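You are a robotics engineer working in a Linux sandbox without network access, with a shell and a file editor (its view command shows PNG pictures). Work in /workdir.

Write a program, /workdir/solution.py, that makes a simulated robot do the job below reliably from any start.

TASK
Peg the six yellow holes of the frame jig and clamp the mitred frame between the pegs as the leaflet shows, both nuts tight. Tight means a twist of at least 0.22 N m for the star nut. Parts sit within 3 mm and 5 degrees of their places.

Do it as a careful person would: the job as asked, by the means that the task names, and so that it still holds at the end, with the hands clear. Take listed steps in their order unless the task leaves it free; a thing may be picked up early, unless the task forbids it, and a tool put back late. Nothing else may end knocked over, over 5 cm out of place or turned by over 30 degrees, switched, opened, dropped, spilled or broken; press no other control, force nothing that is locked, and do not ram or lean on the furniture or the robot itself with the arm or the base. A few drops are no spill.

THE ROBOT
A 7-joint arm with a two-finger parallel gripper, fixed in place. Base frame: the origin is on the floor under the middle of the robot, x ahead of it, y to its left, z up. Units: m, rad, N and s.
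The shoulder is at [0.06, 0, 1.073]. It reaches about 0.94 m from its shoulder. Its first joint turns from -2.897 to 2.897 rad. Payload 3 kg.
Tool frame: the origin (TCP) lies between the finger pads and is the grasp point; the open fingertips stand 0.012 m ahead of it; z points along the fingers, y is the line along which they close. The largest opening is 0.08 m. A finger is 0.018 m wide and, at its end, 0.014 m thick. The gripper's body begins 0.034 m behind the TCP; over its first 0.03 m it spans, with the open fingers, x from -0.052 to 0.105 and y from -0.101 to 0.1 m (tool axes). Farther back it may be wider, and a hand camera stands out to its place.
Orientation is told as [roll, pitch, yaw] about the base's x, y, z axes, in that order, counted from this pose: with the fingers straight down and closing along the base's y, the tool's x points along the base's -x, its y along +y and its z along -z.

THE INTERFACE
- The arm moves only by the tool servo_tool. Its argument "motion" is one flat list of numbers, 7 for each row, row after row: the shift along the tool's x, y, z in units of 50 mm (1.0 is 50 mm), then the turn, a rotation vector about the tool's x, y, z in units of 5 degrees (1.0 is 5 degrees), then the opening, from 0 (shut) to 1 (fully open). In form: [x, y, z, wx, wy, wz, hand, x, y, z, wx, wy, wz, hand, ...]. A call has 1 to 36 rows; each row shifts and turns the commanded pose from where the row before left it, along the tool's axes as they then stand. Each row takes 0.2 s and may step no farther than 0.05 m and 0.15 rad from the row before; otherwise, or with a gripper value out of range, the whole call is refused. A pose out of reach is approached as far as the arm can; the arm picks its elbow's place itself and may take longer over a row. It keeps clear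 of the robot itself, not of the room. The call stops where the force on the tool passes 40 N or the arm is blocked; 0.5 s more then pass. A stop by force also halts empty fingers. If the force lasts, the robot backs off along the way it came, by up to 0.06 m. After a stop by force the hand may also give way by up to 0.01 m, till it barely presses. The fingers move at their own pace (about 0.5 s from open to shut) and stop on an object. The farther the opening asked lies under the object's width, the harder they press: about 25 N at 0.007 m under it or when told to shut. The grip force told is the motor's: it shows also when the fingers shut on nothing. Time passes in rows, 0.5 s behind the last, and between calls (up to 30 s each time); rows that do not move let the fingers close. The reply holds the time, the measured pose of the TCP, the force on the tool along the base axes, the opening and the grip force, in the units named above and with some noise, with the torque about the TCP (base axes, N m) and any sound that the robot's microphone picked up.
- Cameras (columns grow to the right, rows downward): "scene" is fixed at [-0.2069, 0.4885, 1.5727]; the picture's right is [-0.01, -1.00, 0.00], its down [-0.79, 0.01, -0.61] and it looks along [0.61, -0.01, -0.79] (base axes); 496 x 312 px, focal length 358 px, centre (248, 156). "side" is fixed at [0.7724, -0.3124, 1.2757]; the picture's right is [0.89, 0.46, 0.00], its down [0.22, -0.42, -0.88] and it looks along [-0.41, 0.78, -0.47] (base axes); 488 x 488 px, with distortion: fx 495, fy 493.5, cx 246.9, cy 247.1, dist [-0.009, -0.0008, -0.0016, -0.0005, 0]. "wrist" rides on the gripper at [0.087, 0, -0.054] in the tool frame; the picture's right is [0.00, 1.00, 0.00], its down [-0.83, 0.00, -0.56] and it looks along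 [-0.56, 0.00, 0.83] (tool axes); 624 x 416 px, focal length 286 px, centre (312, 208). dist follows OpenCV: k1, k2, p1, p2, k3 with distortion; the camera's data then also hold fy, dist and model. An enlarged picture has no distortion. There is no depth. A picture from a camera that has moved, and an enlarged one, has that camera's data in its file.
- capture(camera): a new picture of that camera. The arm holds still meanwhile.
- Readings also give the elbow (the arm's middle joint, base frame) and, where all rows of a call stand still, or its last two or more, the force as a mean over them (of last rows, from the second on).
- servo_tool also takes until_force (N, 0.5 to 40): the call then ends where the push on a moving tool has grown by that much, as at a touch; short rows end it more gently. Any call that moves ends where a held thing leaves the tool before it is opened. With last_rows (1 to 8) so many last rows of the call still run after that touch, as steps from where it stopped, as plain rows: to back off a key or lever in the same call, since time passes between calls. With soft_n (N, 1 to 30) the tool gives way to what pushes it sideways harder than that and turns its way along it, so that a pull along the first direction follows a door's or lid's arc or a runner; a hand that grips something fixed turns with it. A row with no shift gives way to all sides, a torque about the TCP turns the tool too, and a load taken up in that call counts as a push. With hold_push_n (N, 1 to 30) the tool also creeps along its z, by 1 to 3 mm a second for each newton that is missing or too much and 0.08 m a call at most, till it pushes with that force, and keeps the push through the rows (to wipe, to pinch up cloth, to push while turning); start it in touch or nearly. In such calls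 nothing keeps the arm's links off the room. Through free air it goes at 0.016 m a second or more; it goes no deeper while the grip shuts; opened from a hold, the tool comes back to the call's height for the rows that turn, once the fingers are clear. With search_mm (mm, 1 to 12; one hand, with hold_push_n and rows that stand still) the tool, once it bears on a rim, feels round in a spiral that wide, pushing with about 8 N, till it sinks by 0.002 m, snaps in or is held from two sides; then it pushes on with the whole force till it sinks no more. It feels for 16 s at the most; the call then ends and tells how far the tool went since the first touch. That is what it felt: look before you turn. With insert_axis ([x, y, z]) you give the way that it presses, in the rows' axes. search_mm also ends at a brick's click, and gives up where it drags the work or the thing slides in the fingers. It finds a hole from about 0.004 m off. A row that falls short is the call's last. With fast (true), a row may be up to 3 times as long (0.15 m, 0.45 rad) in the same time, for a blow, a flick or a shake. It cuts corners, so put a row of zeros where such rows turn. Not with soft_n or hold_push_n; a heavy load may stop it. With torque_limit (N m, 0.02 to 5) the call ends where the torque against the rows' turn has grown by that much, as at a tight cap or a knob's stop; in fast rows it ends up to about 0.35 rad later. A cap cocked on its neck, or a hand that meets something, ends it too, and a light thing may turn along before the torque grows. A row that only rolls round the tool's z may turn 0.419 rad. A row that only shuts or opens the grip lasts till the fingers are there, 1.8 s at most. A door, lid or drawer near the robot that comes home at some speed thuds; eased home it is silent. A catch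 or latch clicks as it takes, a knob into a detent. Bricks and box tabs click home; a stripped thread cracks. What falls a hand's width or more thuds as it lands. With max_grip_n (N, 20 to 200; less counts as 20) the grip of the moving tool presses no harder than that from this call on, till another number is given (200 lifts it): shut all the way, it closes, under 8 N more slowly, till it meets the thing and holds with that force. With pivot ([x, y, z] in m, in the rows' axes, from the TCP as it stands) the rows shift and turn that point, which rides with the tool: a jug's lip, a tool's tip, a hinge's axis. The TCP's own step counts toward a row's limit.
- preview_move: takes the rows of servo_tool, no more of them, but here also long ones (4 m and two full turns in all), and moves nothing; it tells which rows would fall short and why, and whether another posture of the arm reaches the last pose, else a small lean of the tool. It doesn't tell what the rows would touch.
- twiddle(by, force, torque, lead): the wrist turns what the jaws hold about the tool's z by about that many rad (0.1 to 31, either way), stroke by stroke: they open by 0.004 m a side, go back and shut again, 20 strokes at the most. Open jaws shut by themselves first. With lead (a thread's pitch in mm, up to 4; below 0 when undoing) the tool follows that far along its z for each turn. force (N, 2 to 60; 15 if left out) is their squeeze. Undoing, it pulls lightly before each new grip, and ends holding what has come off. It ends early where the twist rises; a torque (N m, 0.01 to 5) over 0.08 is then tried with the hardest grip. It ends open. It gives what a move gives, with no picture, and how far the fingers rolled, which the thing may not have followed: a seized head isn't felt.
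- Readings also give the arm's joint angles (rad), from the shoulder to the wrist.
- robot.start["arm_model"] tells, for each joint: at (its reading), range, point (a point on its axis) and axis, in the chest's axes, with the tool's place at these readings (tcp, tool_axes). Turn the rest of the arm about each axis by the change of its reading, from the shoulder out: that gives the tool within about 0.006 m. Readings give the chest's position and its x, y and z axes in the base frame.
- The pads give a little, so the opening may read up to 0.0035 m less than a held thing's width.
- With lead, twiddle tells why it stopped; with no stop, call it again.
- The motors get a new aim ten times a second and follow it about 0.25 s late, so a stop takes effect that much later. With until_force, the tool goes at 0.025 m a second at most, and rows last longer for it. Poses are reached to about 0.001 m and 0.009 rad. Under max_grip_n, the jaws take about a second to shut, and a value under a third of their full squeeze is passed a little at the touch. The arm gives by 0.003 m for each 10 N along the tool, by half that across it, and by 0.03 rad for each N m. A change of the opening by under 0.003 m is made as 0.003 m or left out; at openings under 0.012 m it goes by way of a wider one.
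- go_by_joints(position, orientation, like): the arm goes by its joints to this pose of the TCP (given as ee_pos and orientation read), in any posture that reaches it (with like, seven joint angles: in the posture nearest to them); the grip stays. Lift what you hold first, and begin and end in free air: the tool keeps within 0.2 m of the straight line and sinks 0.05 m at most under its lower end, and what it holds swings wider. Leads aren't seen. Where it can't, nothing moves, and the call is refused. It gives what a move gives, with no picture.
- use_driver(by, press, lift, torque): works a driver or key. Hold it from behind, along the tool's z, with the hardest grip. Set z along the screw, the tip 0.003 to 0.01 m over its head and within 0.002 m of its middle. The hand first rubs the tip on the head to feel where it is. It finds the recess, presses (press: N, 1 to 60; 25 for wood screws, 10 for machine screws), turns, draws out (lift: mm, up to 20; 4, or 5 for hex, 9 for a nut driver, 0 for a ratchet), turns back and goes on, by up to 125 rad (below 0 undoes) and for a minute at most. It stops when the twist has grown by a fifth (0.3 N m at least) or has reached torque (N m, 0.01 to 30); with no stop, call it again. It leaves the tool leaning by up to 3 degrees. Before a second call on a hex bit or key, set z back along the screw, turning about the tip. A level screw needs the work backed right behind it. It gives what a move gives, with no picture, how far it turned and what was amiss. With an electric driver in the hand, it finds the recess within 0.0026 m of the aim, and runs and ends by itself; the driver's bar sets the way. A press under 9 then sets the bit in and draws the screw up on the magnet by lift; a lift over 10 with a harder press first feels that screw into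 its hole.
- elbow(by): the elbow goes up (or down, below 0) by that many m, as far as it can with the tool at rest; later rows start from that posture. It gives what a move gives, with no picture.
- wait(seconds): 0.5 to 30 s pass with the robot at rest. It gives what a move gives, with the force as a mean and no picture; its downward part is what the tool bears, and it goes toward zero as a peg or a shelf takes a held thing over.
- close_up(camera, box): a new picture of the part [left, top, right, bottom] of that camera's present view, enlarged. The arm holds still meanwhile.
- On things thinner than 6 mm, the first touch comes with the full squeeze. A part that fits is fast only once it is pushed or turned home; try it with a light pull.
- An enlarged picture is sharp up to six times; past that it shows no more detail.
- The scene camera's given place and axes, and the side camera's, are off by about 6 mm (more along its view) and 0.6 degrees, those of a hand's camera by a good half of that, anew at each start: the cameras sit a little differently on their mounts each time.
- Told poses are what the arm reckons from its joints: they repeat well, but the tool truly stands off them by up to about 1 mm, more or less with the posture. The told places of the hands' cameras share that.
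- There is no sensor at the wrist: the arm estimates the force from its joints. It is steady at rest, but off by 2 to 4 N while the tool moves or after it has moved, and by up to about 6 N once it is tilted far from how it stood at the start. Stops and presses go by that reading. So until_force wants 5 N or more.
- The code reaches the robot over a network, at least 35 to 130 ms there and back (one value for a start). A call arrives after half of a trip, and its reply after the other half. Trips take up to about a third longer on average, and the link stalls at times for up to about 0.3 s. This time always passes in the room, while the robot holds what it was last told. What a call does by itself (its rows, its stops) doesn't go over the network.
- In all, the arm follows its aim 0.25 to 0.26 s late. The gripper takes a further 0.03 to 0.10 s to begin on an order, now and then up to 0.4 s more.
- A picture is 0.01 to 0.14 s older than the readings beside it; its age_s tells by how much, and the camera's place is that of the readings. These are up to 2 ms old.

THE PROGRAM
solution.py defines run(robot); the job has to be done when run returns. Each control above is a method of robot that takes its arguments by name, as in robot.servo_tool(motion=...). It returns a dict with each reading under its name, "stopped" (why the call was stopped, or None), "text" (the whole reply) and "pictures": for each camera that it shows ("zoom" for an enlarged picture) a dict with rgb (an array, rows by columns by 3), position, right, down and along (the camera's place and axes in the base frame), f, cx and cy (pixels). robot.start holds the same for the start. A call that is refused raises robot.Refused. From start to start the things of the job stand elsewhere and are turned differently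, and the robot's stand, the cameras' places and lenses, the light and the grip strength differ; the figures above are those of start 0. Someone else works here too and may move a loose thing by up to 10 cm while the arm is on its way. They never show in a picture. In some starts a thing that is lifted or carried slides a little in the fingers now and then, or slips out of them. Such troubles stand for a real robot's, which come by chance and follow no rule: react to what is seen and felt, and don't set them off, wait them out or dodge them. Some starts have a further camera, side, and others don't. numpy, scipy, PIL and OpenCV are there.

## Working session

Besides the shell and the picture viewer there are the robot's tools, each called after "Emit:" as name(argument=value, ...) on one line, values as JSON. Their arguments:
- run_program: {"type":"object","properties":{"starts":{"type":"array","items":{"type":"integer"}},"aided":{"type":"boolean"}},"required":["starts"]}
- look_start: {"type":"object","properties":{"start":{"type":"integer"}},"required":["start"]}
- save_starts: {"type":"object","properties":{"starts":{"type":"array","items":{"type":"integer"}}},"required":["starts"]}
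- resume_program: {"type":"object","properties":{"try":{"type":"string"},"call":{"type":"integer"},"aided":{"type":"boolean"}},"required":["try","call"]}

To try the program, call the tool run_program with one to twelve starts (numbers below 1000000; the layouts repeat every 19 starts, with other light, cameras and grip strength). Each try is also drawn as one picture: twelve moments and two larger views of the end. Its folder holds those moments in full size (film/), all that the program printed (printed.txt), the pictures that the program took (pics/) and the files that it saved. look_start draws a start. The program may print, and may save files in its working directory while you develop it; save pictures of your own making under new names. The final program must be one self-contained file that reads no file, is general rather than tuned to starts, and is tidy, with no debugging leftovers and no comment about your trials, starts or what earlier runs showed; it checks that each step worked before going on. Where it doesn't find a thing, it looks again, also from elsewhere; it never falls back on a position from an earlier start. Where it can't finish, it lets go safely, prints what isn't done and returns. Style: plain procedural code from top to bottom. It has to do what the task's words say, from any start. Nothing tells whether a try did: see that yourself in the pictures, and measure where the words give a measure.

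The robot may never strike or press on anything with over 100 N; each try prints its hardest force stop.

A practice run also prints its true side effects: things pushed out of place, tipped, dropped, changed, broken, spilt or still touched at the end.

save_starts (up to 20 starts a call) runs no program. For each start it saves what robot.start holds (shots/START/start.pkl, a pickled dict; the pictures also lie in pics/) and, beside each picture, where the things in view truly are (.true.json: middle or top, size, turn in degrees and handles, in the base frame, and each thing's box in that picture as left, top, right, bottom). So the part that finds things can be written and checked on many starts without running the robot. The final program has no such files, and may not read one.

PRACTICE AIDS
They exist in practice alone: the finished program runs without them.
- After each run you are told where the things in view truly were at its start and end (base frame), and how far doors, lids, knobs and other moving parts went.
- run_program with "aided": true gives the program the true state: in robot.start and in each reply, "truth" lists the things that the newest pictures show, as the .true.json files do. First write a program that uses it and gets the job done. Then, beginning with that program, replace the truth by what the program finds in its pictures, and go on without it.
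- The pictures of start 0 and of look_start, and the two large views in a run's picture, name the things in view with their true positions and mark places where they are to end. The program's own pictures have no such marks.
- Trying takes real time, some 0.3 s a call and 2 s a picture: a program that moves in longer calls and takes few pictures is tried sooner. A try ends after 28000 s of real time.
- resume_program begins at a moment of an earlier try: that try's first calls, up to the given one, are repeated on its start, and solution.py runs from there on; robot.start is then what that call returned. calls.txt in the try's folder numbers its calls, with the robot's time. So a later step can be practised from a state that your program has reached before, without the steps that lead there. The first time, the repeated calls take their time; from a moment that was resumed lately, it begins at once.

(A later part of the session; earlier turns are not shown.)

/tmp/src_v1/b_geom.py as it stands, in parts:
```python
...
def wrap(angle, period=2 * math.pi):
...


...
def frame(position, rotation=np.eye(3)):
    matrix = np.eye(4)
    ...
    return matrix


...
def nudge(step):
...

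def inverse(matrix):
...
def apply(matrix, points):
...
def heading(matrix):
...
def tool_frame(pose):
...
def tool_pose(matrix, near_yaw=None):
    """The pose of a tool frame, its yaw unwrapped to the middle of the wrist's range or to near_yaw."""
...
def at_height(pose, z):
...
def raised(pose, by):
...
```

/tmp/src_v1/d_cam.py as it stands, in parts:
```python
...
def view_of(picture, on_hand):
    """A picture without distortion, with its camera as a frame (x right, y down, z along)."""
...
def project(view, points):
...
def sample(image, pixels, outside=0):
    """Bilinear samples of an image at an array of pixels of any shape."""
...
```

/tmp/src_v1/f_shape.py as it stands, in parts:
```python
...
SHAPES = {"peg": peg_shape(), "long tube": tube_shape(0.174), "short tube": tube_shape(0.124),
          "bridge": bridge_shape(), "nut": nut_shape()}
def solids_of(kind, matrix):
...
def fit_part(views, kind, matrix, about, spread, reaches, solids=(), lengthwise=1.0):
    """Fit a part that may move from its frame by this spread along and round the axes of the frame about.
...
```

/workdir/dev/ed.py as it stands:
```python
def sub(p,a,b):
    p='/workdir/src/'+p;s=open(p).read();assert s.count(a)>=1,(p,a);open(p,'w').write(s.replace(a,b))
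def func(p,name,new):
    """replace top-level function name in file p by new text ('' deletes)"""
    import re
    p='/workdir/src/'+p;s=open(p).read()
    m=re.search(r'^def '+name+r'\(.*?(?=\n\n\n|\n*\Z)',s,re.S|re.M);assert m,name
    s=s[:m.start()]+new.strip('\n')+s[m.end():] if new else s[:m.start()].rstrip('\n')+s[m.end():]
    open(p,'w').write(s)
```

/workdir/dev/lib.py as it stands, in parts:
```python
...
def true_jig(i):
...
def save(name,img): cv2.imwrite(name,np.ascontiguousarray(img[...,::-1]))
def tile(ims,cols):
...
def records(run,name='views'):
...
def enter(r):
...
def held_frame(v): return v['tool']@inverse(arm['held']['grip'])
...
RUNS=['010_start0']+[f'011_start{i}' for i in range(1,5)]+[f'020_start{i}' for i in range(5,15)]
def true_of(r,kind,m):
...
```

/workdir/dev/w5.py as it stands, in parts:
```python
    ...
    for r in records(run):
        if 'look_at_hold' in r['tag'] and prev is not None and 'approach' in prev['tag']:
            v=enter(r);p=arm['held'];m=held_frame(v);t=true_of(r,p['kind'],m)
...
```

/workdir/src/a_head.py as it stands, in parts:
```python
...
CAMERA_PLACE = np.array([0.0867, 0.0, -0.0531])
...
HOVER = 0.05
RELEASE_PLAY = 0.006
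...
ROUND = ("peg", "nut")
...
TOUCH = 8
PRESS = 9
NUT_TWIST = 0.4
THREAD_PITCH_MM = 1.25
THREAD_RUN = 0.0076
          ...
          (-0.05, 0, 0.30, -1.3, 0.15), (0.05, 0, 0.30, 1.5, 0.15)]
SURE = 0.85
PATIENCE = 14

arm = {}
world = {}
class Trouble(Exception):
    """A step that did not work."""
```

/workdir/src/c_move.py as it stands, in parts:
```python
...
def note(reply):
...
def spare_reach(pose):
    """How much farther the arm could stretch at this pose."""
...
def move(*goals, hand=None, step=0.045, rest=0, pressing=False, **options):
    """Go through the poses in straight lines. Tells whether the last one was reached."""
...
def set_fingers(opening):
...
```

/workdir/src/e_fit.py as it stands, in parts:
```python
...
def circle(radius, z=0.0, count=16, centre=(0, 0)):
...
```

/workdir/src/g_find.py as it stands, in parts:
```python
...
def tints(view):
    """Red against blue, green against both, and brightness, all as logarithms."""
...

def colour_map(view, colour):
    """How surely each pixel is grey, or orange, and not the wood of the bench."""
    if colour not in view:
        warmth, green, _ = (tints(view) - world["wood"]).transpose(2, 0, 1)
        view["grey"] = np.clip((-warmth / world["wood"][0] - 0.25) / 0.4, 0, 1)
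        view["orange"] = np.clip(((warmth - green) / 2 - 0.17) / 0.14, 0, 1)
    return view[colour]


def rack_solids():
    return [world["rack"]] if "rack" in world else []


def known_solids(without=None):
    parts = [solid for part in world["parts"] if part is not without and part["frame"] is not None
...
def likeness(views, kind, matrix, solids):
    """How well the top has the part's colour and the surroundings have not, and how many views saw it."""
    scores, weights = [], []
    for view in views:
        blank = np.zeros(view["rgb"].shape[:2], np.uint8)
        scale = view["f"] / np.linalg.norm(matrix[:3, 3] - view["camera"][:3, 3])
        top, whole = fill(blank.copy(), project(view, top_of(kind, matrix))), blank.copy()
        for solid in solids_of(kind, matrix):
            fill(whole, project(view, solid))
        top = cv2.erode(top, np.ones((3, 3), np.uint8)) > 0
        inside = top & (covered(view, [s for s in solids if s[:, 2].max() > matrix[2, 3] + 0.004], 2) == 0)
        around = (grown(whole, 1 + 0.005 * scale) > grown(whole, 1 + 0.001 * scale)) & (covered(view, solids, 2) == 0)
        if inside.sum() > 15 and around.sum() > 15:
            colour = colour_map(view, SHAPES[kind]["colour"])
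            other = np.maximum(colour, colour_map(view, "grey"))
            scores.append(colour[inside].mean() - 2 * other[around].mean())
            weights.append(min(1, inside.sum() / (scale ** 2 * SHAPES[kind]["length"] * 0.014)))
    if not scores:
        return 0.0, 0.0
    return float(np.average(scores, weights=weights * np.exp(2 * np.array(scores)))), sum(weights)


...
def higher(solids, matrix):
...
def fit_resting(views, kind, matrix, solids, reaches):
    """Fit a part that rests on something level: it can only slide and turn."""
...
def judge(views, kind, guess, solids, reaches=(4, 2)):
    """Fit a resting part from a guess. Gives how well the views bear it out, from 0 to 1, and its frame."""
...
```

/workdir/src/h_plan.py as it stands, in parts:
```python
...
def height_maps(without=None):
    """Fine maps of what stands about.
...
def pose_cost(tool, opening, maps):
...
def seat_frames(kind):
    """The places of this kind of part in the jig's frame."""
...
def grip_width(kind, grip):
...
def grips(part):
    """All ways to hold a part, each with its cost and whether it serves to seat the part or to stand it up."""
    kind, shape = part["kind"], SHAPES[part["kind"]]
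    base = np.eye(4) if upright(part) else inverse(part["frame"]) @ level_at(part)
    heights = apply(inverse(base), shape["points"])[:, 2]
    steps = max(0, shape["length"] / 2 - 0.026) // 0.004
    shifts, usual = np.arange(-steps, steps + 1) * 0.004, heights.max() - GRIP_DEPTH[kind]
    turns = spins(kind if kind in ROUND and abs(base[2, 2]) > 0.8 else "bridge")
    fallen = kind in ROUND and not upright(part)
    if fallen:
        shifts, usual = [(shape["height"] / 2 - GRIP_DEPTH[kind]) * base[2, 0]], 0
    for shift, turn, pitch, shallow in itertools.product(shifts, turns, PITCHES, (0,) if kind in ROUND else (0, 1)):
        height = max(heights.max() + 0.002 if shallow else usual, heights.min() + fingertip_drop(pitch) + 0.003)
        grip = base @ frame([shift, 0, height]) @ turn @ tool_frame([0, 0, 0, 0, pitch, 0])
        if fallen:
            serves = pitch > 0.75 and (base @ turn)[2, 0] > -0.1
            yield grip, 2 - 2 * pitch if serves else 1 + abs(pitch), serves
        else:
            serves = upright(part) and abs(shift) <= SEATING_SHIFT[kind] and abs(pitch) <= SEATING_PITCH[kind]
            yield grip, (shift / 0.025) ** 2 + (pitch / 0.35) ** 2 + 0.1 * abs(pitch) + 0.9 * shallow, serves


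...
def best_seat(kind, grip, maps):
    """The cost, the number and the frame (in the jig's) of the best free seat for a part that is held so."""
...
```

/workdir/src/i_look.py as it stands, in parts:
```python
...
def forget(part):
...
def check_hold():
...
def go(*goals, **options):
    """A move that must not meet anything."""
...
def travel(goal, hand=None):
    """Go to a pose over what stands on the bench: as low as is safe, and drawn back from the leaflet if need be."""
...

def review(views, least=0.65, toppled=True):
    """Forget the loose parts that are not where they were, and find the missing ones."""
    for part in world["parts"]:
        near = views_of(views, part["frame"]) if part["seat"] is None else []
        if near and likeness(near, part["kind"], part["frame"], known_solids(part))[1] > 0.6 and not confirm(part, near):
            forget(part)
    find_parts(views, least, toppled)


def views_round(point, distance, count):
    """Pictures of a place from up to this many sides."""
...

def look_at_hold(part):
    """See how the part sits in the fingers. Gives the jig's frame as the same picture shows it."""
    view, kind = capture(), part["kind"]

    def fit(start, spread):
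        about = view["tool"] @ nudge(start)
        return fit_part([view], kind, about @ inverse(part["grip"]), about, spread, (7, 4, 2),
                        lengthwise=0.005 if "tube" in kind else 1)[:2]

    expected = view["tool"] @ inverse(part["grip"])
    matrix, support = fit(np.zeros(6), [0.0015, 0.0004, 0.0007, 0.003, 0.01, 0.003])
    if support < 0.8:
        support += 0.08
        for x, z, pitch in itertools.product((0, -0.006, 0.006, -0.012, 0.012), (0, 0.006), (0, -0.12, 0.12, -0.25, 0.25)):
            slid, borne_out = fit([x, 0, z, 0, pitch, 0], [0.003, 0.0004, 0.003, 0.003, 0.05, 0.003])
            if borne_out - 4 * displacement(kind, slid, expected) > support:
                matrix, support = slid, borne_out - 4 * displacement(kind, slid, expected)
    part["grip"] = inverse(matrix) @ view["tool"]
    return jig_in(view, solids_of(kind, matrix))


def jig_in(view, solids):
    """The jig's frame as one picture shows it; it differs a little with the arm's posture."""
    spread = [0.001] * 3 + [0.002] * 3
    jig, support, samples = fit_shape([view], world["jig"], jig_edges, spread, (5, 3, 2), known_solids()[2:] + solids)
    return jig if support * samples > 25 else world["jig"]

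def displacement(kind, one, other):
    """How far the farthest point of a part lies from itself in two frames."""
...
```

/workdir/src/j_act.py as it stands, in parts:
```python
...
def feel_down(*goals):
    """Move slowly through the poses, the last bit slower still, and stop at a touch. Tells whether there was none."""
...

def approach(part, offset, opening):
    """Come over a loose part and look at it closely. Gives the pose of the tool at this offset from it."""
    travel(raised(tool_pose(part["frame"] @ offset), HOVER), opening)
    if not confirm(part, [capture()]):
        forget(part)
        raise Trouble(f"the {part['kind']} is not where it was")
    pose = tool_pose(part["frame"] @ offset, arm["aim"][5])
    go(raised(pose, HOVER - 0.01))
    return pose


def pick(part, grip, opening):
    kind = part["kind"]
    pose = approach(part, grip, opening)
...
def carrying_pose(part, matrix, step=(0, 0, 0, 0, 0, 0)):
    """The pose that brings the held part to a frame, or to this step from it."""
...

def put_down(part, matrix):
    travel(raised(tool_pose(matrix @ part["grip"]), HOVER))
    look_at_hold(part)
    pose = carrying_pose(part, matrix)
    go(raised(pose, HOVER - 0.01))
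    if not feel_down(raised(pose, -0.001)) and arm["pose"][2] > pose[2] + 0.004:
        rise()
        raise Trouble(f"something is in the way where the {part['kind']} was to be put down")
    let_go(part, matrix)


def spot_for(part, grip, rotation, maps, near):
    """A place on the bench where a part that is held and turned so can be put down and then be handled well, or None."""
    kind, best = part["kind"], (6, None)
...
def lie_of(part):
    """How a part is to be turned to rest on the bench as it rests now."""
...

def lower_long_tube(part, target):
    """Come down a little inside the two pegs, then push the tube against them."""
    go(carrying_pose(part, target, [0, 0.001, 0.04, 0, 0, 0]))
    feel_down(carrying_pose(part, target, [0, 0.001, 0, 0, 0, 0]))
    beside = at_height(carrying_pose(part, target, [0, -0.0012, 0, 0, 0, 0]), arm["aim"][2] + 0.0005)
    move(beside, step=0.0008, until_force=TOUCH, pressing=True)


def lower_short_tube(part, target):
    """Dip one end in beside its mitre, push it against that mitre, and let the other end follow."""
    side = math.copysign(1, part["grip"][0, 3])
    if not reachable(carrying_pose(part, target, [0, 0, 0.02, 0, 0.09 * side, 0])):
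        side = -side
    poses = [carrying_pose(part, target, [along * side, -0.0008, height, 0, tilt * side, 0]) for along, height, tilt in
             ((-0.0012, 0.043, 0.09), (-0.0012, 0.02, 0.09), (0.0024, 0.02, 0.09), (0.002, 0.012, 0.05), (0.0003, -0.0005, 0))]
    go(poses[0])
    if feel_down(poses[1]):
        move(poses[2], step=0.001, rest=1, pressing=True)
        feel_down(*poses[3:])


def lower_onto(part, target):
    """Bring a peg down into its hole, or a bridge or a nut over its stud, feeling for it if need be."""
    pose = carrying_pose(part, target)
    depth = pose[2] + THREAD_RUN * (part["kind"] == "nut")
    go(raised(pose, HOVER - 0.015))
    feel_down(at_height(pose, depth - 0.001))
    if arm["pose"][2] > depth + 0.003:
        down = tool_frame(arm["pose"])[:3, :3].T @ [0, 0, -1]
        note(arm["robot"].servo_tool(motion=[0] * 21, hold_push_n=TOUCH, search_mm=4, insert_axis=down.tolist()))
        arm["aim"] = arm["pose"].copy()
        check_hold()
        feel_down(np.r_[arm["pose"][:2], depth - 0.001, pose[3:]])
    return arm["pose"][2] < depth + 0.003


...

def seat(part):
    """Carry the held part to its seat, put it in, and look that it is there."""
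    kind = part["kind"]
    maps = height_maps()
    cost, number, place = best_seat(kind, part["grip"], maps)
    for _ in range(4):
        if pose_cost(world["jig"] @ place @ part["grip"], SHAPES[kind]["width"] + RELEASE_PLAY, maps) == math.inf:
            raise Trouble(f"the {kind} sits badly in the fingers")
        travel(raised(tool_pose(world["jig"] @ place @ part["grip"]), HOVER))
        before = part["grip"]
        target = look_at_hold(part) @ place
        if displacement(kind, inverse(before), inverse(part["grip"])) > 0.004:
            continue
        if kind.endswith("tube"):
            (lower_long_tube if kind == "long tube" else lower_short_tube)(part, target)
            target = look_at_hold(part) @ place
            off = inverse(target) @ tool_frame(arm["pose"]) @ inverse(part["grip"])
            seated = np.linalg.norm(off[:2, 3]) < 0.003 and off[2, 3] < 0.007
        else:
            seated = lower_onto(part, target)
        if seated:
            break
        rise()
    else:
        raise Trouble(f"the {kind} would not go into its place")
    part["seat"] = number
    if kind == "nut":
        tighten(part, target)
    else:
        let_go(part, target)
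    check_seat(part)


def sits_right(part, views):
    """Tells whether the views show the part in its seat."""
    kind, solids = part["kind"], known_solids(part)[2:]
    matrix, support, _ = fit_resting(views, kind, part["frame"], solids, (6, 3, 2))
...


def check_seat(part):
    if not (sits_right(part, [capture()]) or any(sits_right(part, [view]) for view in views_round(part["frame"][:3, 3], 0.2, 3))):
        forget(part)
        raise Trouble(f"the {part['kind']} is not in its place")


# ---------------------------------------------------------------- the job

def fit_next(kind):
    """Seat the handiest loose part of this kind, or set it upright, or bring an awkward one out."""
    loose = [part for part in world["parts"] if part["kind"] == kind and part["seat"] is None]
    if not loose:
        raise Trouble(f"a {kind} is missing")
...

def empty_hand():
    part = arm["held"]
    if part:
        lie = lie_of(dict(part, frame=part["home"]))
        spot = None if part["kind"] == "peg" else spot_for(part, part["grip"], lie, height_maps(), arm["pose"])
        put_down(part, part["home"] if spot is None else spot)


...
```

```bash
cd /workdir; cat > dev/w6.py <<'E'
exec(open('/workdir/dev/lib.py').read())
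import pickle
S=[]
for run in RUNS:
    for r in records(run):
        if 'look_at_hold' in r['tag']:
            v=enter(r);p=arm['held'];m=held_frame(v);t=true_of(r,p['kind'],m)
            if t is not None and t['tilt']<45: S.append(dict(run=run,n=r['n'],view=r['view'],kind=p['kind'],grip=p['grip'],t=t,jig=world['jig']))
pickle.dump(S,open('/tmp/holds.pkl','wb'));print(len(S))
E
python dev/w6.py; cat > dev/w7.py <<'E'
exec(open('/workdir/dev/lib.py').read())
S=[s for s in pickle.load(open('/tmp/holds.pkl','rb')) if 'tube' in s['kind']]
R=[]
for s in S:
    v=dict(s['view']);v['rgb']=cv2.imdecode(v['rgb'],1);k=s['kind'];t=s['t']
    m0=v['tool']@inverse(s['grip']);about=frame(v['tool'][:3,3],m0[:3,:3])
    m,sup,n=fit_part([v],k,m0,about,[0.01,0.001,0.01,0.003,0.3,0.01],(12,7,4,2))
    ends=fit_part([v],k,m,m,[1e-6]*6,(2,),(),0)
    e=m[:3,:3].T@(t['centre']-m[:3,3])*1000;tilt=math.degrees(math.asin(m[2,0]))
    R.append([*e,abs(tilt)-t['tilt'],sup,ends[1],ends[2],t['tilt']])
    if abs(R[-1][3])>2.5 or np.abs(e).max()>4.5: print(s['run'][4:],s['n'],k[:4],e.round(1),round(tilt,1),t['tilt'],round(sup,2),round(ends[1],2),round(ends[2]))
R=np.array(R);print(len(R));print(np.percentile(R,[5,25,50,75,95],0).round(2))
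E
python dev/w7.py
```

```text
272
start0 134 long [-0.6 -0.3  5.4] 3.8 0 0.88 1.0 13
start0 138 long [-0.3  0.2  5.9] 4.2 0 0.88 1.0 13
start0 142 long [ 0.1 -0.5  6. ] 3.6 0 0.88 1.0 13
start0 188 shor [-2.1 -0.6 -5. ] 0.3 12 0.36 0.26 38
start0 193 shor [-6.9 -0.9 -4.7] 0.8 1 0.85 0.85 13
start0 198 shor [-0.3 -0.2 11.2] 15.8 8 0.35 0.35 13
start1 119 long [ 0.7 -0.6  4.3] 2.6 0 0.86 1.0 11
start1 123 long [ 1.2 -0.5  1.2] -3.1 0 0.87 1.0 11
start3 123 long [-0.3 -0.4  4.9] 0.8 0 0.97 1.0 12
start3 162 shor [-1.   1.7  0.3] 3.5 0 0.72 0.85 13
start4 112 long [-0.5 -0.1  4.9] 2.6 0 0.82 0.86 14
start5 137 long [ 7.  -0.4  1.2] -7.6 7 0.94 0.18 6
start5 141 long [6.1 0.4 3.2] -0.3 3 0.86 0.14 4
start5 213 shor [ 3.3 -0.8 -2.1] -4.6 11 0.61 0.52 24
start5 255 shor [ 3.3  0.2 -0.4] -4.4 11 0.59 0.47 24
start5 258 shor [ 3.4  0.2 -1. ] -4.4 11 0.57 0.36 24
start5 291 shor [ 2.8 -0.6 -1.9] -3.4 9 0.61 0.46 25
start6 218 shor [ 0.3 -0.3  0.9] 2.8 0 0.93 0.92 25
start7 112 long [ 1. -1.  7.] 1.6 0 0.94 1.0 13
start7 146 shor [-4.5 -0.2 -2.7] -1.4 19 0.58 1.0 13
start7 151 shor [-5.1 -0.2 -1.2] -2.1 21 0.59 1.0 13
start7 154 shor [-5.2  0.2 -2.5] 2.2 18 0.59 0.92 13
start7 159 shor [-4.9 -0.1 -2. ] 1.6 21 0.54 0.92 13
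start7 163 shor [-1.9  0.   0.8] -12.0 19 0.84 0.88 16
start7 168 shor [-1.2 -0.3  1.9] -15.0 21 0.86 0.76 18
start7 171 shor [-1.9 -0.1  2. ] -12.8 19 0.85 0.78 18
start7 176 shor [-0.9  0.4  1.5] -9.4 13 0.86 0.84 18
start7 181 shor [-1.2  0.1  0.6] -14.2 18 0.93 0.8 17
start7 187 shor [-0.8  0.8  1.3] -11.8 17 0.78 0.79 17
start7 193 shor [-0.6 -0.2  1.5] -12.1 16 0.9 0.92 17
start7 199 shor [0.1 0.6 2. ] -12.8 16 0.92 0.63 19
start8 191 shor [ 4.6 -0.6  2.9] -1.9 0 0.64 0.43 43
start9 115 long [0.1 0.6 7.2] 1.8 0 0.87 0.65 21
start9 146 shor [8.6 1.  5.3] -2.9 0 0.7 0.47 44
start9 182 shor [5.8 0.5 3.4] -2.6 0 0.6 0.43 44
start10 123 long [ 5.3 -0.6 -1.9] 0.2 0 0.88 0.88 16
start10 135 long [-0.8  0.2  4.8] 2.6 0 0.9 1.0 13
start10 139 long [0.4 0.5 6.1] 1.4 0 0.98 1.0 13
start11 167 shor [-0.7  0.5  1.1] 2.6 0 0.96 1.0 25
start13 157 shor [ 4.7 -0.2  2.5] -2.3 0 0.66 0.38 44
149
[[-2.19 -0.68 -1.89 -6.49  0.59  0.39 11.    0.  ]
 [-0.74 -0.39  0.48  0.02  0.85  0.84 13.    0.  ]
 [-0.17  0.    1.39  0.54  0.92  0.93 21.    0.  ]
 [ 0.87  0.35  2.44  1.4   0.97  1.   25.    1.  ]
 [ 3.85  0.74  5.15  2.73  1.    1.   43.   17.6 ]]
```

```bash
cd /workdir; cp -r src /tmp/src_v2; cat > /tmp/e.py <<'E'
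exec(open('dev/ed.py').read())
func('g_find.py','colour_map','''
def colour_map(view, colour):
    """How surely each pixel is grey, or orange, and not the wood of the bench.

    Seen from low down the wood has a broad grey sheen; "plain grey" is what stands out from that too.
    """
    if colour not in view:
        warmth, green, _ = (tints(view) - world["wood"]).transpose(2, 0, 1)
        sheen = cv2.morphologyEx(cv2.GaussianBlur(-warmth, (0, 0), 4), cv2.MORPH_OPEN, np.ones((75, 75), np.uint8))
        view["grey"] = np.clip((-warmth - 0.13) / 0.2, 0, 1)
        view["plain grey"] = np.clip((-warmth - np.clip(sheen, 0, 0.2) - 0.13) / 0.2, 0, 1)
        view["orange"] = np.clip(((warmth - green) / 2 - 0.17) / 0.14, 0, 1)
    return view[colour]
''')
sub('g_find.py','''            colour = colour_map(view, SHAPES[kind]["colour"])
            other = np.maximum(colour, colour_map(view, "grey"))
''','''            colour = colour_map(view, SHAPES[kind]["colour"])
            other = np.maximum(colour_map(view, "plain grey"), colour_map(view, "orange") * (kind == "bridge"))
''')
E
python /tmp/e.py; cat > dev/w8.py <<'E'
exec(open('/workdir/dev/lib.py').read())
import os
if not os.path.exists('/tmp/appr.pkl'):
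    S=[]
    for run in RUNS:
        seen=set()
        for r in records(run):
            if 'approach' in r['tag']:
                v=enter(r)
                loose=[p for p in world['parts'] if p['seat'] is None and p['frame'] is not None]
                p=min(loose,key=lambda p:np.linalg.norm(p['frame'][:2,3]-v['tool'][:2,3]))
                key=(p['kind'],*(p['frame'][:2,3]*50).round())
                t=true_of(r,p['kind'],p['frame'])
                if key in seen or t is None or t['tilt']>10: continue
                seen.add(key);S.append(dict(run=run,r=r,i=[q is p for q in world['parts']].index(True),t=t))
    pickle.dump(S,open('/tmp/appr.pkl','wb'))
S=pickle.load(open('/tmp/appr.pkl','rb'));M={};N={}
for s in S:
    v=enter(s['r']);p=world['parts'][s['i']];k=p['kind']
    if k=='peg' and len(M.get(k,[]))>40: continue
    off=np.linalg.norm((s['t']['centre']-p['frame'][:3,3])[:2])
    merit,m=judge([v],k,p['frame'],known_solids(p),(8,4,2));err=np.linalg.norm((s['t']['centre']-m[:3,3])[:2])
    if off<0.004: M.setdefault(k,[]).append(merit)
    if off>0.004 or merit<0.72 or err>0.0025: print(s['run'],s['r']['n'],k,'off',round(off*1000),round(merit,2),'err',round(err*1000,1),np.round(likeness([v],k,m,known_solids(p)),2))
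    if off<0.004 and k!='peg':
        for d in ([0.008,0,0,0,0,0],[-0.008,0,0,0,0,0],[0.02,0,0,0,0,0],[-0.02,0,0,0,0,0],[0,0.008,0,0,0,0],[0,0,0,0,0,0.2]):
            merit,m=judge([v],k,p['frame']@nudge(d),known_solids(p),(8,4,2));err=np.linalg.norm((s['t']['centre']-m[:3,3])[:2])
            if err>0.004: N.setdefault(k,[]).append(merit)
for k in M: print(k,len(M[k]),np.percentile(M[k],[0,10,50]).round(2),'wrong',len(N.get(k,[])),np.percentile(N.get(k,[0]),[50,75,90,100]).round(2))
E
python dev/w8.py; python dev/t7.py 020_start12 020_start14 020_start13 020_start5 011_start2 020_start9
```

```text
011_start2 31 peg off 2 0.89 err 2.5 [1.   0.83]
020_start6 158 short tube off 85 0.0 err 85.2 [0. 1.]
020_start9 213 nut off 7 0.55 err 6.3 [0.76 1.  ]
peg 41 [0.81 0.85 0.88] wrong 0 [0. 0. 0. 0.]
long tube 35 [0.8  0.83 0.93] wrong 171 [0.55 0.59 0.63 0.72]
short tube 27 [0.73 0.79 0.91] wrong 135 [0.48 0.55 0.62 0.77]
bridge 21 [0.82 0.93 0.98] wrong 105 [0.52 0.56 0.62 0.71]
nut 14 [0.85 0.88 0.92] wrong 70 [0.25 0.37 0.45 0.63]
020_start12 14 t 4.6 worst [1.5 1.7 0.7 3. ] {'peg': 0.88, 'bridg': 0.88, 'short': 0.99, 'long ': 0.88, 'nut': 0.84} []
020_start14 14 t 4.3 worst [1.1 0.6 0.3 2.7] {'peg': 0.92, 'bridg': 0.98, 'short': 0.87, 'long ': 0.96, 'nut': 0.92} []
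020_start13 14 t 4.1 worst [1.2 0.9 1.  1. ] {'peg': 0.85, 'bridg': 0.93, 'long ': 0.92, 'short': 0.9, 'nut': 0.9} []
020_start5 14 t 4.1 worst [1.2 1.2 1.3 3.4] {'peg': 0.83, 'bridg': 0.95, 'short': 0.89, 'long ': 0.91, 'nut': 0.94} []
011_start2 14 t 4.0 worst [2.  2.8 1.4 2.9] {'peg': 0.9, 'bridg': 0.93, 'short': 0.91, 'long ': 0.96, 'nut': 0.9} []
020_start9 14 t 4.3 worst [1.5 0.8 1.2 2.4] {'peg': 0.91, 'bridg': 0.95, 'long ': 0.89, 'short': 0.84, 'nut': 0.93} []
```

```bash
cd /workdir; grep -h CHECK runs/020_start*/log.txt | awk '{k=$4; s=($4=="long"||$4=="short")?$14:$13; print k, s}' | sort -k1,1 -k2,2n | awk '{a[$1]=a[$1]" "$2; n[$1]++} END{for(k in a) print k, n[k], substr(a[k],1,60)}'; grep -h "CHECK \(nut\|bridge\|peg\)" runs/020_start*/log.txt | awk '{x=substr($7,2);y=$8; d=sqrt(x*x+y*y); if(d>m[$4])m[$4]=d} END{for(k in m)print k,m[k]}'; grep -h -c "search_mm" runs/020_start*/log.txt | tr '\n' ' '; grep -h "search_mm" runs/020_start*/log.txt | sed 's/  */ /g' | cut -c1-400 | head -4; grep -h -B3 "stops so far" runs/020_start6/log.txt | head -4 | sed 's/  */ /g' | cut -c1-330
```

```text
nut 10  0.73 0.74 0.77 0.79 0.8 0.85 0.86 0.93 0.97 0.97
short 13  0.43 0.68 0.68 0.69 0.78 0.8 0.85 0.86 0.87 0.88 0.89 0.96 
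long 19  0.42 0.45 0.48 0.57 0.6 0.61 0.63 0.66 0.67 0.67 0.67 0.68 
bridge 12  0.98 0.98 0.99 0.99 0.99 1.0 1.0 1.0 1.0 1.0 1.0 1.0
peg 60  0.77 0.77 0.78 0.79 0.81 0.81 0.81 0.81 0.82 0.82 0.82 0.82
nut 1.04403
bridge 1.10454
peg 0.9
3 1 1 2 1 2 4 3 2 4 [53 t78] servo 3 {'hold_push_n': 8, 'search_mm': 4} [0.3393, 0.6081, 0.8006] [-0.001, 0.0, 1.564] F [1.2, 0.4, 0.5] T [-0.19, 0.16, 0.16] o 0.0247 {'stopped': 'stopped in row 3: it sank and bears again, or is held from two sides; the commanded pose is now the measured one', 'the tool went since the first touch': [-0.0001, -0.0002, -0.015]} 
[68 t98] servo 3 {'hold_push_n': 8, 'search_mm': 4} [0.4458, 0.4296, 0.8012] [-0.002, -0.012, 1.585] F [0.3, 0.9, 1.5] T [-0.1, -0.15, -0.02] o 0.0247 {'stopped': 'stopped in row 3: it sank and bears again, or is held from two sides; the commanded pose is now the measured one', 'the tool went since the first touch': [0.0002, -0.0006, 0.0001]} 
[83 t125] servo 3 {'hold_push_n': 8, 'search_mm': 4} [0.3042, 0.5017, 0.8008] [-0.002, 0.002, 1.572] F [0.6, -1.0, 0.0] T [0.11, -0.09, 0.08] o 0.0247 {'stopped': 'stopped in row 3: it sank and bears again, or is held from two sides; the commanded pose is now the measured one', 'the tool went since the first touch': [-0.0001, -0.0002, -0.0152]} 
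[40 t61] servo 3 {'hold_push_n': 8, 'search_mm': 4} [0.481, 0.5367, 0.8004] [0.01, -0.033, 0.245] F [12.8, 11.0, 3.8] T [0.3, -0.03, -0.12] o 0.0244 {'the tool went since the first touch': [-0.0009, -0.0008, 0.0003]} 
[183 t276] servo 1 [0.2795, 0.333, 0.8112] [0.002, 0.0, 0.897] F [2.5, -1.4, 0.6] T [0.11, 0.27, 0.03] o 0.0296 
[184 t277] servo 10 {'until_force': 8} [0.2801, 0.3333, 0.7744] [0.002, 0.0, 0.897] F [-0.6, -1.7, 1.6] T [0.25, 0.02, 0.08] o 0.0296 
[185 t280] servo 8 {'hold_push_n': 9} [0.2799, 0.3331, 0.7723] [0.0, 0.0, 0.897] F [-0.3, -3.8, 9.1] T [0.05, 0.14, 0.15] o 0.0296 
[186 t282] servo 14 {'hold_push_n': 9} [0.2682, 0.3439, 0.7723] [0.0, 0.0, 0.897] F [-0.6, -2.8, 2.8] T [0.17, 0.16, -0.02] o 0.0296 {'stopped': 'stopped in row 6: the force on the tool passed its limit at 40 N (the readings are from after the stop); the commanded pose is now the measured one', 'stops so far': '1, the hardest at
```

```bash
cd /workdir; cat > /tmp/e.py <<'E'
exec(open('dev/ed.py').read())
func('i_look.py','confirm','''
def confirm(part, views, within=0.02):
    """Bring the frame of a resting part up to date. Tells whether the views show it within this way of where it was."""
    merit, matrix = judge(views, part["kind"], part["frame"], known_solids(part), (8, 4, 2))
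    there = merit > LIKELY and np.linalg.norm((matrix - part["frame"])[:3, 3]) < within
    if there:
        part["frame"] = matrix
    return there
''')
sub('a_head.py','SURE = 0.85\n','SURE = 0.85\nLIKELY = 0.69\n')
sub('i_look.py','def review(views, least=0.65,','def review(views, least=LIKELY,')
func('i_look.py','look_at_hold','''
def look_at_hold(part):
    """See how the part sits in the fingers. Gives the jig's frame as the same picture shows it."""
    view, kind = capture(), part["kind"]
    expected, tube = view["tool"] @ inverse(part["grip"]), kind.endswith("tube")

    def fit(start, spread, lengthwise=1.0):
        about = view["tool"] @ nudge(start)
        matrix, support, _ = fit_part([view], kind, about @ inverse(part["grip"]), about, spread, (7, 4, 2), (), lengthwise)
        ends = end_support([view], kind, matrix, ()) if tube else None
        return support if ends is None else (2 * support + ends) / 3, matrix

    def slid(x, z, pitch):
        merit, matrix = fit([x, 0, z, 0, pitch, 0], [0.003, 0.0004, 0.003, 0.003, 0.05, 0.003])
        return merit - 3 * displacement(kind, matrix, expected), matrix

    merit, matrix = fit(np.zeros(6), [0.0012, 0.0004, 0.0008, 0.003, 0.01, 0.003], 0.005 if tube else 1)
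    merit = slid(0, 0, 0)[0] if tube else merit
    if merit < 0.75:
        starts = itertools.product((0, -0.006, 0.006, -0.012, 0.012), (0, 0.006), (0, -0.12, 0.12, -0.25, 0.25))
        best, moved = max(itertools.starmap(slid, starts), key=lambda entry: entry[0])
        if best > max(merit + 0.08, 0.6):
            matrix = moved
    part["grip"] = inverse(matrix) @ view["tool"]
    return jig_in(view, solids_of(kind, matrix))
''')
func('g_find.py','judge','''
def end_support(views, kind, matrix, solids):
    """How well the views bear out the ends of a long part, or None if they do not show them."""
    _, support, samples = fit_part(views, kind, matrix, matrix, [1e-6] * 6, (2,), solids, 0)
    return support if samples > 8 else None


def judge(views, kind, guess, solids, reaches=(4, 2)):
    """Fit a resting part from a guess. Gives how well the views bear it out, from 0 to 1, and its frame."""
    matrix, support, _ = fit_resting(views, kind, guess, solids, reaches)
    score, seen = likeness(views, kind, matrix, solids)
    if score < 0.3 or seen < 0.5:
        return 0.0, matrix
    ends = support if kind in ROUND else end_support(views, kind, matrix, higher(solids, matrix)) or 0
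    return float(2 * score + support + ends) / 4, matrix
''')
sub('h_plan.py','''            yield grip, (shift / 0.025) ** 2 + (pitch / 0.35) ** 2 + 0.1 * abs(pitch) + 0.9 * shallow, serves''',
'''            blind = apply(inverse(grip), shape["points"])[:, 0].max() > CAMERA_PLACE[0] + 0.01
            yield grip, (shift / 0.025) ** 2 + (pitch / 0.35) ** 2 + 0.1 * abs(pitch) + 0.9 * shallow + 0.5 * blind, serves''')
func('j_act.py','rise','''
def press_down(rows, **options):
    """Bear straight down for a while, so that a part that has caught or is aslant in the fingers settles."""
    down = tool_frame(arm["pose"])[:3, :3].T @ [0, 0, -1]
    move(rest=rows, insert_axis=down.tolist(), pressing=True, **options)
    arm["aim"] = arm["pose"].copy()
    check_hold()


def came_down(pose, slack):
    """Tells whether the tool has come to within this slack of a pose's height, if need be by pressing."""
    if arm["pose"][2] > pose[2] + slack:
        press_down(8, hold_push_n=SETTLE)
    return arm["pose"][2] < pose[2] + slack


def rise():
    go(raised(arm["aim"], HOVER), step=0.025)
''')
sub('a_head.py','PRESS = 9\n','PRESS = 9\nSETTLE = 13\n')
func('j_act.py','approach','''
def approach(part, offset, opening):
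    """Come over a loose part and look at it closely. Gives the pose of the tool at this offset from it."""
    travel(raised(tool_pose(part["frame"] @ offset), HOVER), opening)
    if not confirm(part, [capture()], 0.004):
        if not confirm(part, views_round(part["frame"][:3, 3], 0.25, 3), 0.004):
            forget(part)
            raise Trouble(f"the {part['kind']} is not where it was")
        travel(raised(tool_pose(part["frame"] @ offset), HOVER), opening)
    pose = tool_pose(part["frame"] @ offset, arm["aim"][5])
    go(raised(pose, HOVER - 0.01))
    return pose
''')
func('j_act.py','put_down','''
def put_down(part, matrix):
    travel(raised(tool_pose(matrix @ part["grip"]), HOVER))
    look_at_hold(part)
    pose = carrying_pose(part, matrix)
    go(raised(pose, HOVER - 0.01))
    feel_down(raised(pose, -0.001))
    if not came_down(pose, 0.007):
        world["knocks"].append(pose)
        rise()
        raise Trouble(f"something is in the way where the {part['kind']} was to be put down")
    let_go(part, matrix)
''')
func('j_act.py','lower_long_tube','''
def lower_long_tube(part, target):
    """Come down a little inside the two pegs, then push the tube against them. Tells whether it came down."""
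    inside = carrying_pose(part, target, [0, 0.001, 0, 0, 0, 0])
    go(raised(inside, HOVER - 0.01))
    feel_down(inside)
    if not came_down(inside, 0.0055):
        return False
    beside = at_height(carrying_pose(part, target, [0, -0.0012, 0, 0, 0, 0]), arm["aim"][2] + 0.0005)
    move(beside, step=0.0008, until_force=TOUCH, pressing=True)
    return True
''')
func('j_act.py','lower_short_tube','''
def lower_short_tube(part, target):
    """Dip each end in turn and push its mitre home, then let the other end follow. Tells whether the tube came down."""
    def dipped(end, along, height, tilt=0.14):
        return carrying_pose(part, target, [along * end, -0.0004, height, 0, tilt * end, 0])

    near = math.copysign(1, part["grip"][0, 3])
    ends = [end for end in (-near, near) if spare_reach(dipped(end, 0, 0.04)) > 0.004] or [near]
    go(dipped(ends[0], -0.003, 0.043))
    for end in ends:
        if end != ends[0]:
            go(dipped(-end, 0, 0.02), dipped(-end, 0, 0.032), dipped(end, -0.003, 0.032), step=0.01)
        feel_down(dipped(end, -0.003, 0.02))
        if arm["pose"][2] > dipped(end, 0, 0.024)[2]:
            return False
        move(dipped(end, 0.003, 0.02), step=0.0012, rest=1, pressing=True)
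    bottom = dipped(end, 0.0003, -0.0005, 0)
    feel_down(dipped(end, 0.0022, 0.013, 0.01), dipped(end, 0.0005, 0.012, 0), bottom)
    return came_down(bottom, 0.006)
''')
func('j_act.py','lower_onto','''
def lower_onto(part, target):
    """Bring a peg down into its hole, or a bridge or a nut over its stud, feeling for it if need be."""
    pose = raised(carrying_pose(part, target), THREAD_RUN * (part["kind"] == "nut"))
    go(at_height(pose, carrying_pose(part, target)[2] + HOVER - 0.015))
    feel_down(raised(pose, -0.001))
    if arm["pose"][2] > pose[2] + 0.003:
        press_down(3, hold_push_n=TOUCH, search_mm=4)
    return came_down(pose, 0.004)
''')
func('j_act.py','tighten','''
def tighten(part):
    """Run a nut down its stud till the wrist feels it tight."""
    rolled, part["tight"] = 0, False
    for _ in range(6):
        reply = note(arm["robot"].twiddle(by=31, lead=THREAD_PITCH_MM, torque=NUT_TWIST))
        rolled += reply["fingers rolled"]
        if reply["stopped"]:
            part["tight"] = "torque" in reply["stopped"]
            break
    arm.update(aim=arm["pose"].copy(), hand=arm["opening"])
''')
func('j_act.py','seat','''
def seat(part):
    """Carry the held part to its seat, put it in, and look that it is there."""
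    kind, maps = part["kind"], height_maps()
    lower = {"long tube": lower_long_tube, "short tube": lower_short_tube}.get(kind, lower_onto)
    _, number, place = best_seat(kind, part["grip"], maps)
    for _ in range(3):
        if pose_cost(world["jig"] @ place @ part["grip"], SHAPES[kind]["width"] + RELEASE_PLAY, maps) == math.inf:
            break
        travel(raised(tool_pose(world["jig"] @ place @ part["grip"]), HOVER))
        before = part["grip"]
        target = look_at_hold(part) @ place
        if displacement(kind, inverse(before), inverse(part["grip"])) < 0.004:
            if lower(part, target):
                part["seat"] = number
                let_go(part, target, kind == "nut")
                return check_seat(part)
            rise()
            if kind.endswith("tube"):
                break
    raise Trouble(f"the {kind} would not go into its place")
''')
func('j_act.py','let_go','''
def let_go(part, matrix, tightening=False):
    part["frame"], arm["held"] = matrix, None
    if tightening:
        tighten(part)
    else:
        set_fingers(grip_width(part["kind"], part["grip"]) + RELEASE_PLAY)
    rise()
''')
func('j_act.py','sits_right','''
def seen_in_seat(part, views):
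    """The frame of a part in or by its seat as the views show it, or None."""
    kind, solids, fits = part["kind"], known_solids(part)[2:], []
    for along in (0, -0.005, 0.005, -0.01, 0.01) if kind == "long tube" else (0,):
        matrix, support, _ = fit_resting(views, kind, part["frame"] @ frame([along, 0, 0]), solids, (6, 3, 2))
        if kind == "long tube":
            support = (support + (end_support(views, kind, matrix, higher(solids, matrix)) or 0)) / 2
        fits.append((support - 10 * abs(along), matrix))
    support, matrix = max(fits, key=lambda fit: fit[0])
    return matrix if support > 0.5 else None


def sits_right(part, views):
    """Tells whether the views show the part in its seat."""
    matrix = seen_in_seat(part, views) if views else None
    if matrix is None:
        return False
    off = inverse(jig_in(views[0], []) @ seat_frames(part["kind"])[part["seat"]]) @ matrix
    return np.linalg.norm(off[:2, 3]) < 0.0026 and (part["kind"] in ROUND or abs(wrap(heading(off), math.pi)) < 0.06)
''')
func('j_act.py','check_seat','''
def check_seat(part):
    """Look that a part sits in its seat; if it does not, it counts as loose again."""
    place = part["frame"][:3, 3]
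    if not sits_right(part, views_round(place, 0.2, 1) if part["kind"] == "long tube" else [capture()]):
        views = views_round(place, 0.22, 3)
        if not sits_right(part, views):
            part.update(frame=seen_in_seat(part, views), seat=None)
            if part["frame"] is None:
                forget(part)
            raise Trouble(f"the {part['kind']} is not in its place")
''')
func('j_act.py','empty_hand','''
def empty_hand():
    part = arm["held"]
    if part:
        spot = spot_for(part, part["grip"], lie_of(dict(part, frame=part["home"])), height_maps(), arm["pose"])
        put_down(part, part["home"] if spot is None else spot)
''')
E
python /tmp/e.py; ./build.sh; cat > dev/w9.py <<'E'
exec(open('/workdir/dev/lib.py').read())
S=pickle.load(open('/tmp/holds.pkl','rb'));R={}
jig_in=lambda *a:None
for s in S:
    if s['t']['centre'][2]<0.815 and s['t']['centre'][2]>0.78 and 'tube' in s['kind'] and s['t']['tilt']<3 and s['t']['centre'][2]<0.795: continue
    v=dict(s['view']);v['rgb']=cv2.imdecode(v['rgb'],1);k=s['kind'];t=s['t']
    if k=='peg' and len(R.get(k,[]))>25: continue
    capture=lambda:v;p=dict(kind=k,grip=s['grip']);t0=time.time();look_at_hold(p);t0=time.time()-t0
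    m0=v['tool']@inverse(s['grip']);m=v['tool']@inverse(p['grip'])
    e=m[:3,:3].T@(t['centre']-m[:3,3])*1000;tilt=math.degrees(math.acos(min(1,m[2,2])))
    R.setdefault(k,[]).append([*e,tilt-t['tilt'],t0])
    if abs(tilt-t['tilt'])>3 or np.abs(e).max()>2.5: print(s['run'][4:],s['n'],k[:4],e.round(1),'est',round(tilt),'prior',round(math.degrees(math.acos(min(1,m0[2,2])))),'true',t['tilt'],end=' | ')
print()
for k in R: print(k,len(R[k]),*np.percentile(R[k],[10,50,90],0).round(1))
E
python dev/w9.py
```

```text
1701 solution.py
start0 138 long [-0.3 -0.2  5.1] est 0 prior 0 true 0 | start0 142 long [ 0.5 -1.2  4.8] est 0 prior 0 true 0 | start0 159 shor [-1.3 -0.5  3.6] est 0 prior 0 true 3 | start0 183 shor [2.9 0.4 2.1] est 0 prior 0 true 1 | start0 188 shor [ 4.3 -0.2  0.4] est 1 prior 2 true 12 | start0 193 shor [5.6 0.4 1.2] est 0 prior 0 true 1 | start0 198 shor [ 6.4  0.6 -1.3] est 2 prior 2 true 8 | start0 203 shor [ 7.2 -0.1  1.9] est 0 prior 0 true 2 | start0 228 shor [-0.9 -0.1  3.2] est 0 prior 0 true 4 | start2 177 long [-2.5 -0.1  1.1] est 0 prior 0 true 0 | start3 104 long [4.4 1.4 4.1] est 0 prior 0 true 1 | start3 119 long [ 0.  -0.3  6.5] est 0 prior 0 true 0 | start3 134 shor [-0.8 -2.5  1. ] est 0 prior 0 true 0 | start3 150 shor [-0.6  2.1  3. ] est 2 prior 0 true 0 | start5 141 long [7.3 0.1 0. ] est 0 prior 0 true 3 | start5 163 shor [-0.4  0.2  2.5] est 3 prior 2 true 7 | start5 239 shor [ 0.3 -0.1  1.5] est 2 prior 2 true 8 | start7 159 shor [ 2.9 -0.1  2.4] est 19 prior 2 true 21 | start7 163 shor [-1.3  0.4  3.7] est 16 prior 0 true 19 | start7 168 shor [ 3.1 -0.3  2.2] est 19 prior 2 true 21 | start7 171 shor [-2.1 -0.1  1.4] est 12 prior 1 true 19 | start7 193 shor [-0.5  0.1  4.7] est 0 prior 0 true 16 | start7 199 shor [-0.7  0.2  4.3] est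 0 prior 0 true 16 | 
peg 26 [-2.2 -0.4 -0.2  0.1  0. ] [-0.9  0.1  0.5  0.2  0. ] [0.2 0.6 1.6 0.4 0. ]
long tube 32 [-1.1 -0.5 -0.4  0.   0. ] [-0.1 -0.2  0.6  0.2  0. ] [1.4 0.3 3.9 0.3 0.3]
short tube 74 [-1.1 -0.5 -1.2 -3.6  0. ] [-0.4  0.1  0.4 -0.3  0. ] [2.4 0.6 2.4 0.4 0.4]
bridge 19 [-0.5 -0.3  0.3 -0.1  0. ] [0.  0.3 0.8 0.2 0. ] [0.6 1.5 2.1 0.6 0. ]
nut 14 [-0.5 -0.7 -0.2 -0.8  0. ] [-0.2 -0.2  0.2  0.2  0. ] [0.1 0.7 0.9 0.5 0.4]
```

```bash
cd /workdir; cat > dev/x1.py <<'E'
exec(open('/workdir/dev/lib.py').read())
ims=[]
for i in (0,7,9,14,10,13):
    st=pickle.load(open(f'shots/{i}/start.pkl','rb'));arm.update(opening=0.08,pose=np.zeros(6),mount=np.eye(4))
    v=view_of(st['pictures']['scene'],False);J=true_jig(i)
    x,y=np.meshgrid(np.arange(-0.6,0.6,0.003),np.arange(0.1,-0.8,-0.003));P=apply(J,np.dstack([x,y,0*x-0.04]))
    im=sample(v['rgb'],project(v,P));im=(255*(im/255)**0.6).astype(np.uint8).copy()
    o=apply(inverse(J),[0,0,0.74]);c=(int((o[0]+0.6)/0.003),int((0.1-o[1])/0.003))
    for r in (0.01,0.2,0.3): cv2.circle(im,c,int(r/0.003),(0,255,0),1)
    cv2.line(im,(0,107),(400,107),(255,0,0),1);ims.append(im);print(i,o.round(3),round(math.degrees(heading(J))),st['chest position'])
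save('v.png',tile(ims,3))
E
python dev/x1.py
```

```text
0 [-0.01  -0.645 -0.04 ] -45 [0.0001, 0.0001, 1.073]
7 [-0.06  -0.595 -0.04 ] -45 [0.0001, -0.0001, 1.0729]
9 [ 0.04  -0.595 -0.04 ] -90 [0.0, -0.0001, 1.0729]
14 [-0.11  -0.545 -0.04 ] -90 [-0.0001, 0.0001, 1.0731]
10 [ 0.09  -0.645 -0.04 ] -45 [0.0, 0.0002, 1.0732]
13 [-0.01  -0.595 -0.04 ] -45 [0.0, 0.0, 1.073]
```

View /workdir/v.png

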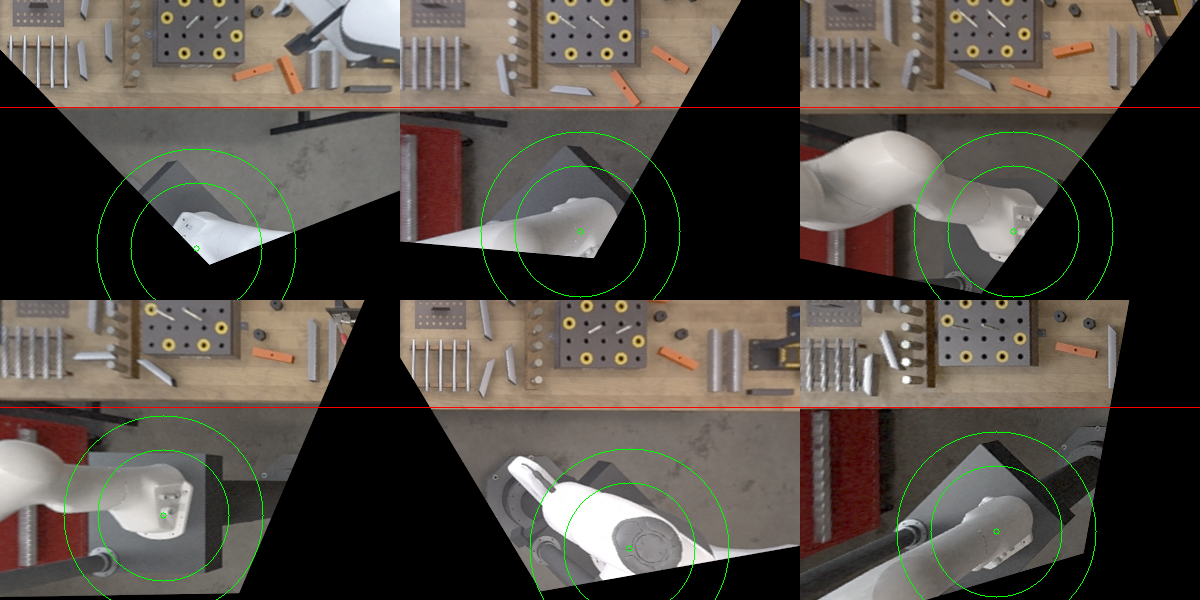

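```bash
cd /workdir; cat > dev/x2.py <<'E'
exec(open('/workdir/dev/lib.py').read())
ims=[]
for run,n in (('020_start14',5),('020_start13',5),('020_start7',6),('020_start9',1)):
    v=enter(records(run)[n]);ims.append((255*(v['rgb']/255)**0.6).astype(np.uint8))
save('v.png',tile(ims,2))
E
python dev/x2.py; ls runs/020_start14 runs/020_start14/film
```

```text
runs/020_start14:
calls.txt
film
film.png
log.txt
pics
printed.txt
solution.py
states.pkl
views.pkl

runs/020_start14/film:
00_0s.png
01_22s.png
02_50s.png
03_68s.png
04_84s.png
05_103s.png
06_135s.png
07_167s.png
08_196s.png
09_230s.png
10_282s.png
11_318s.png
```

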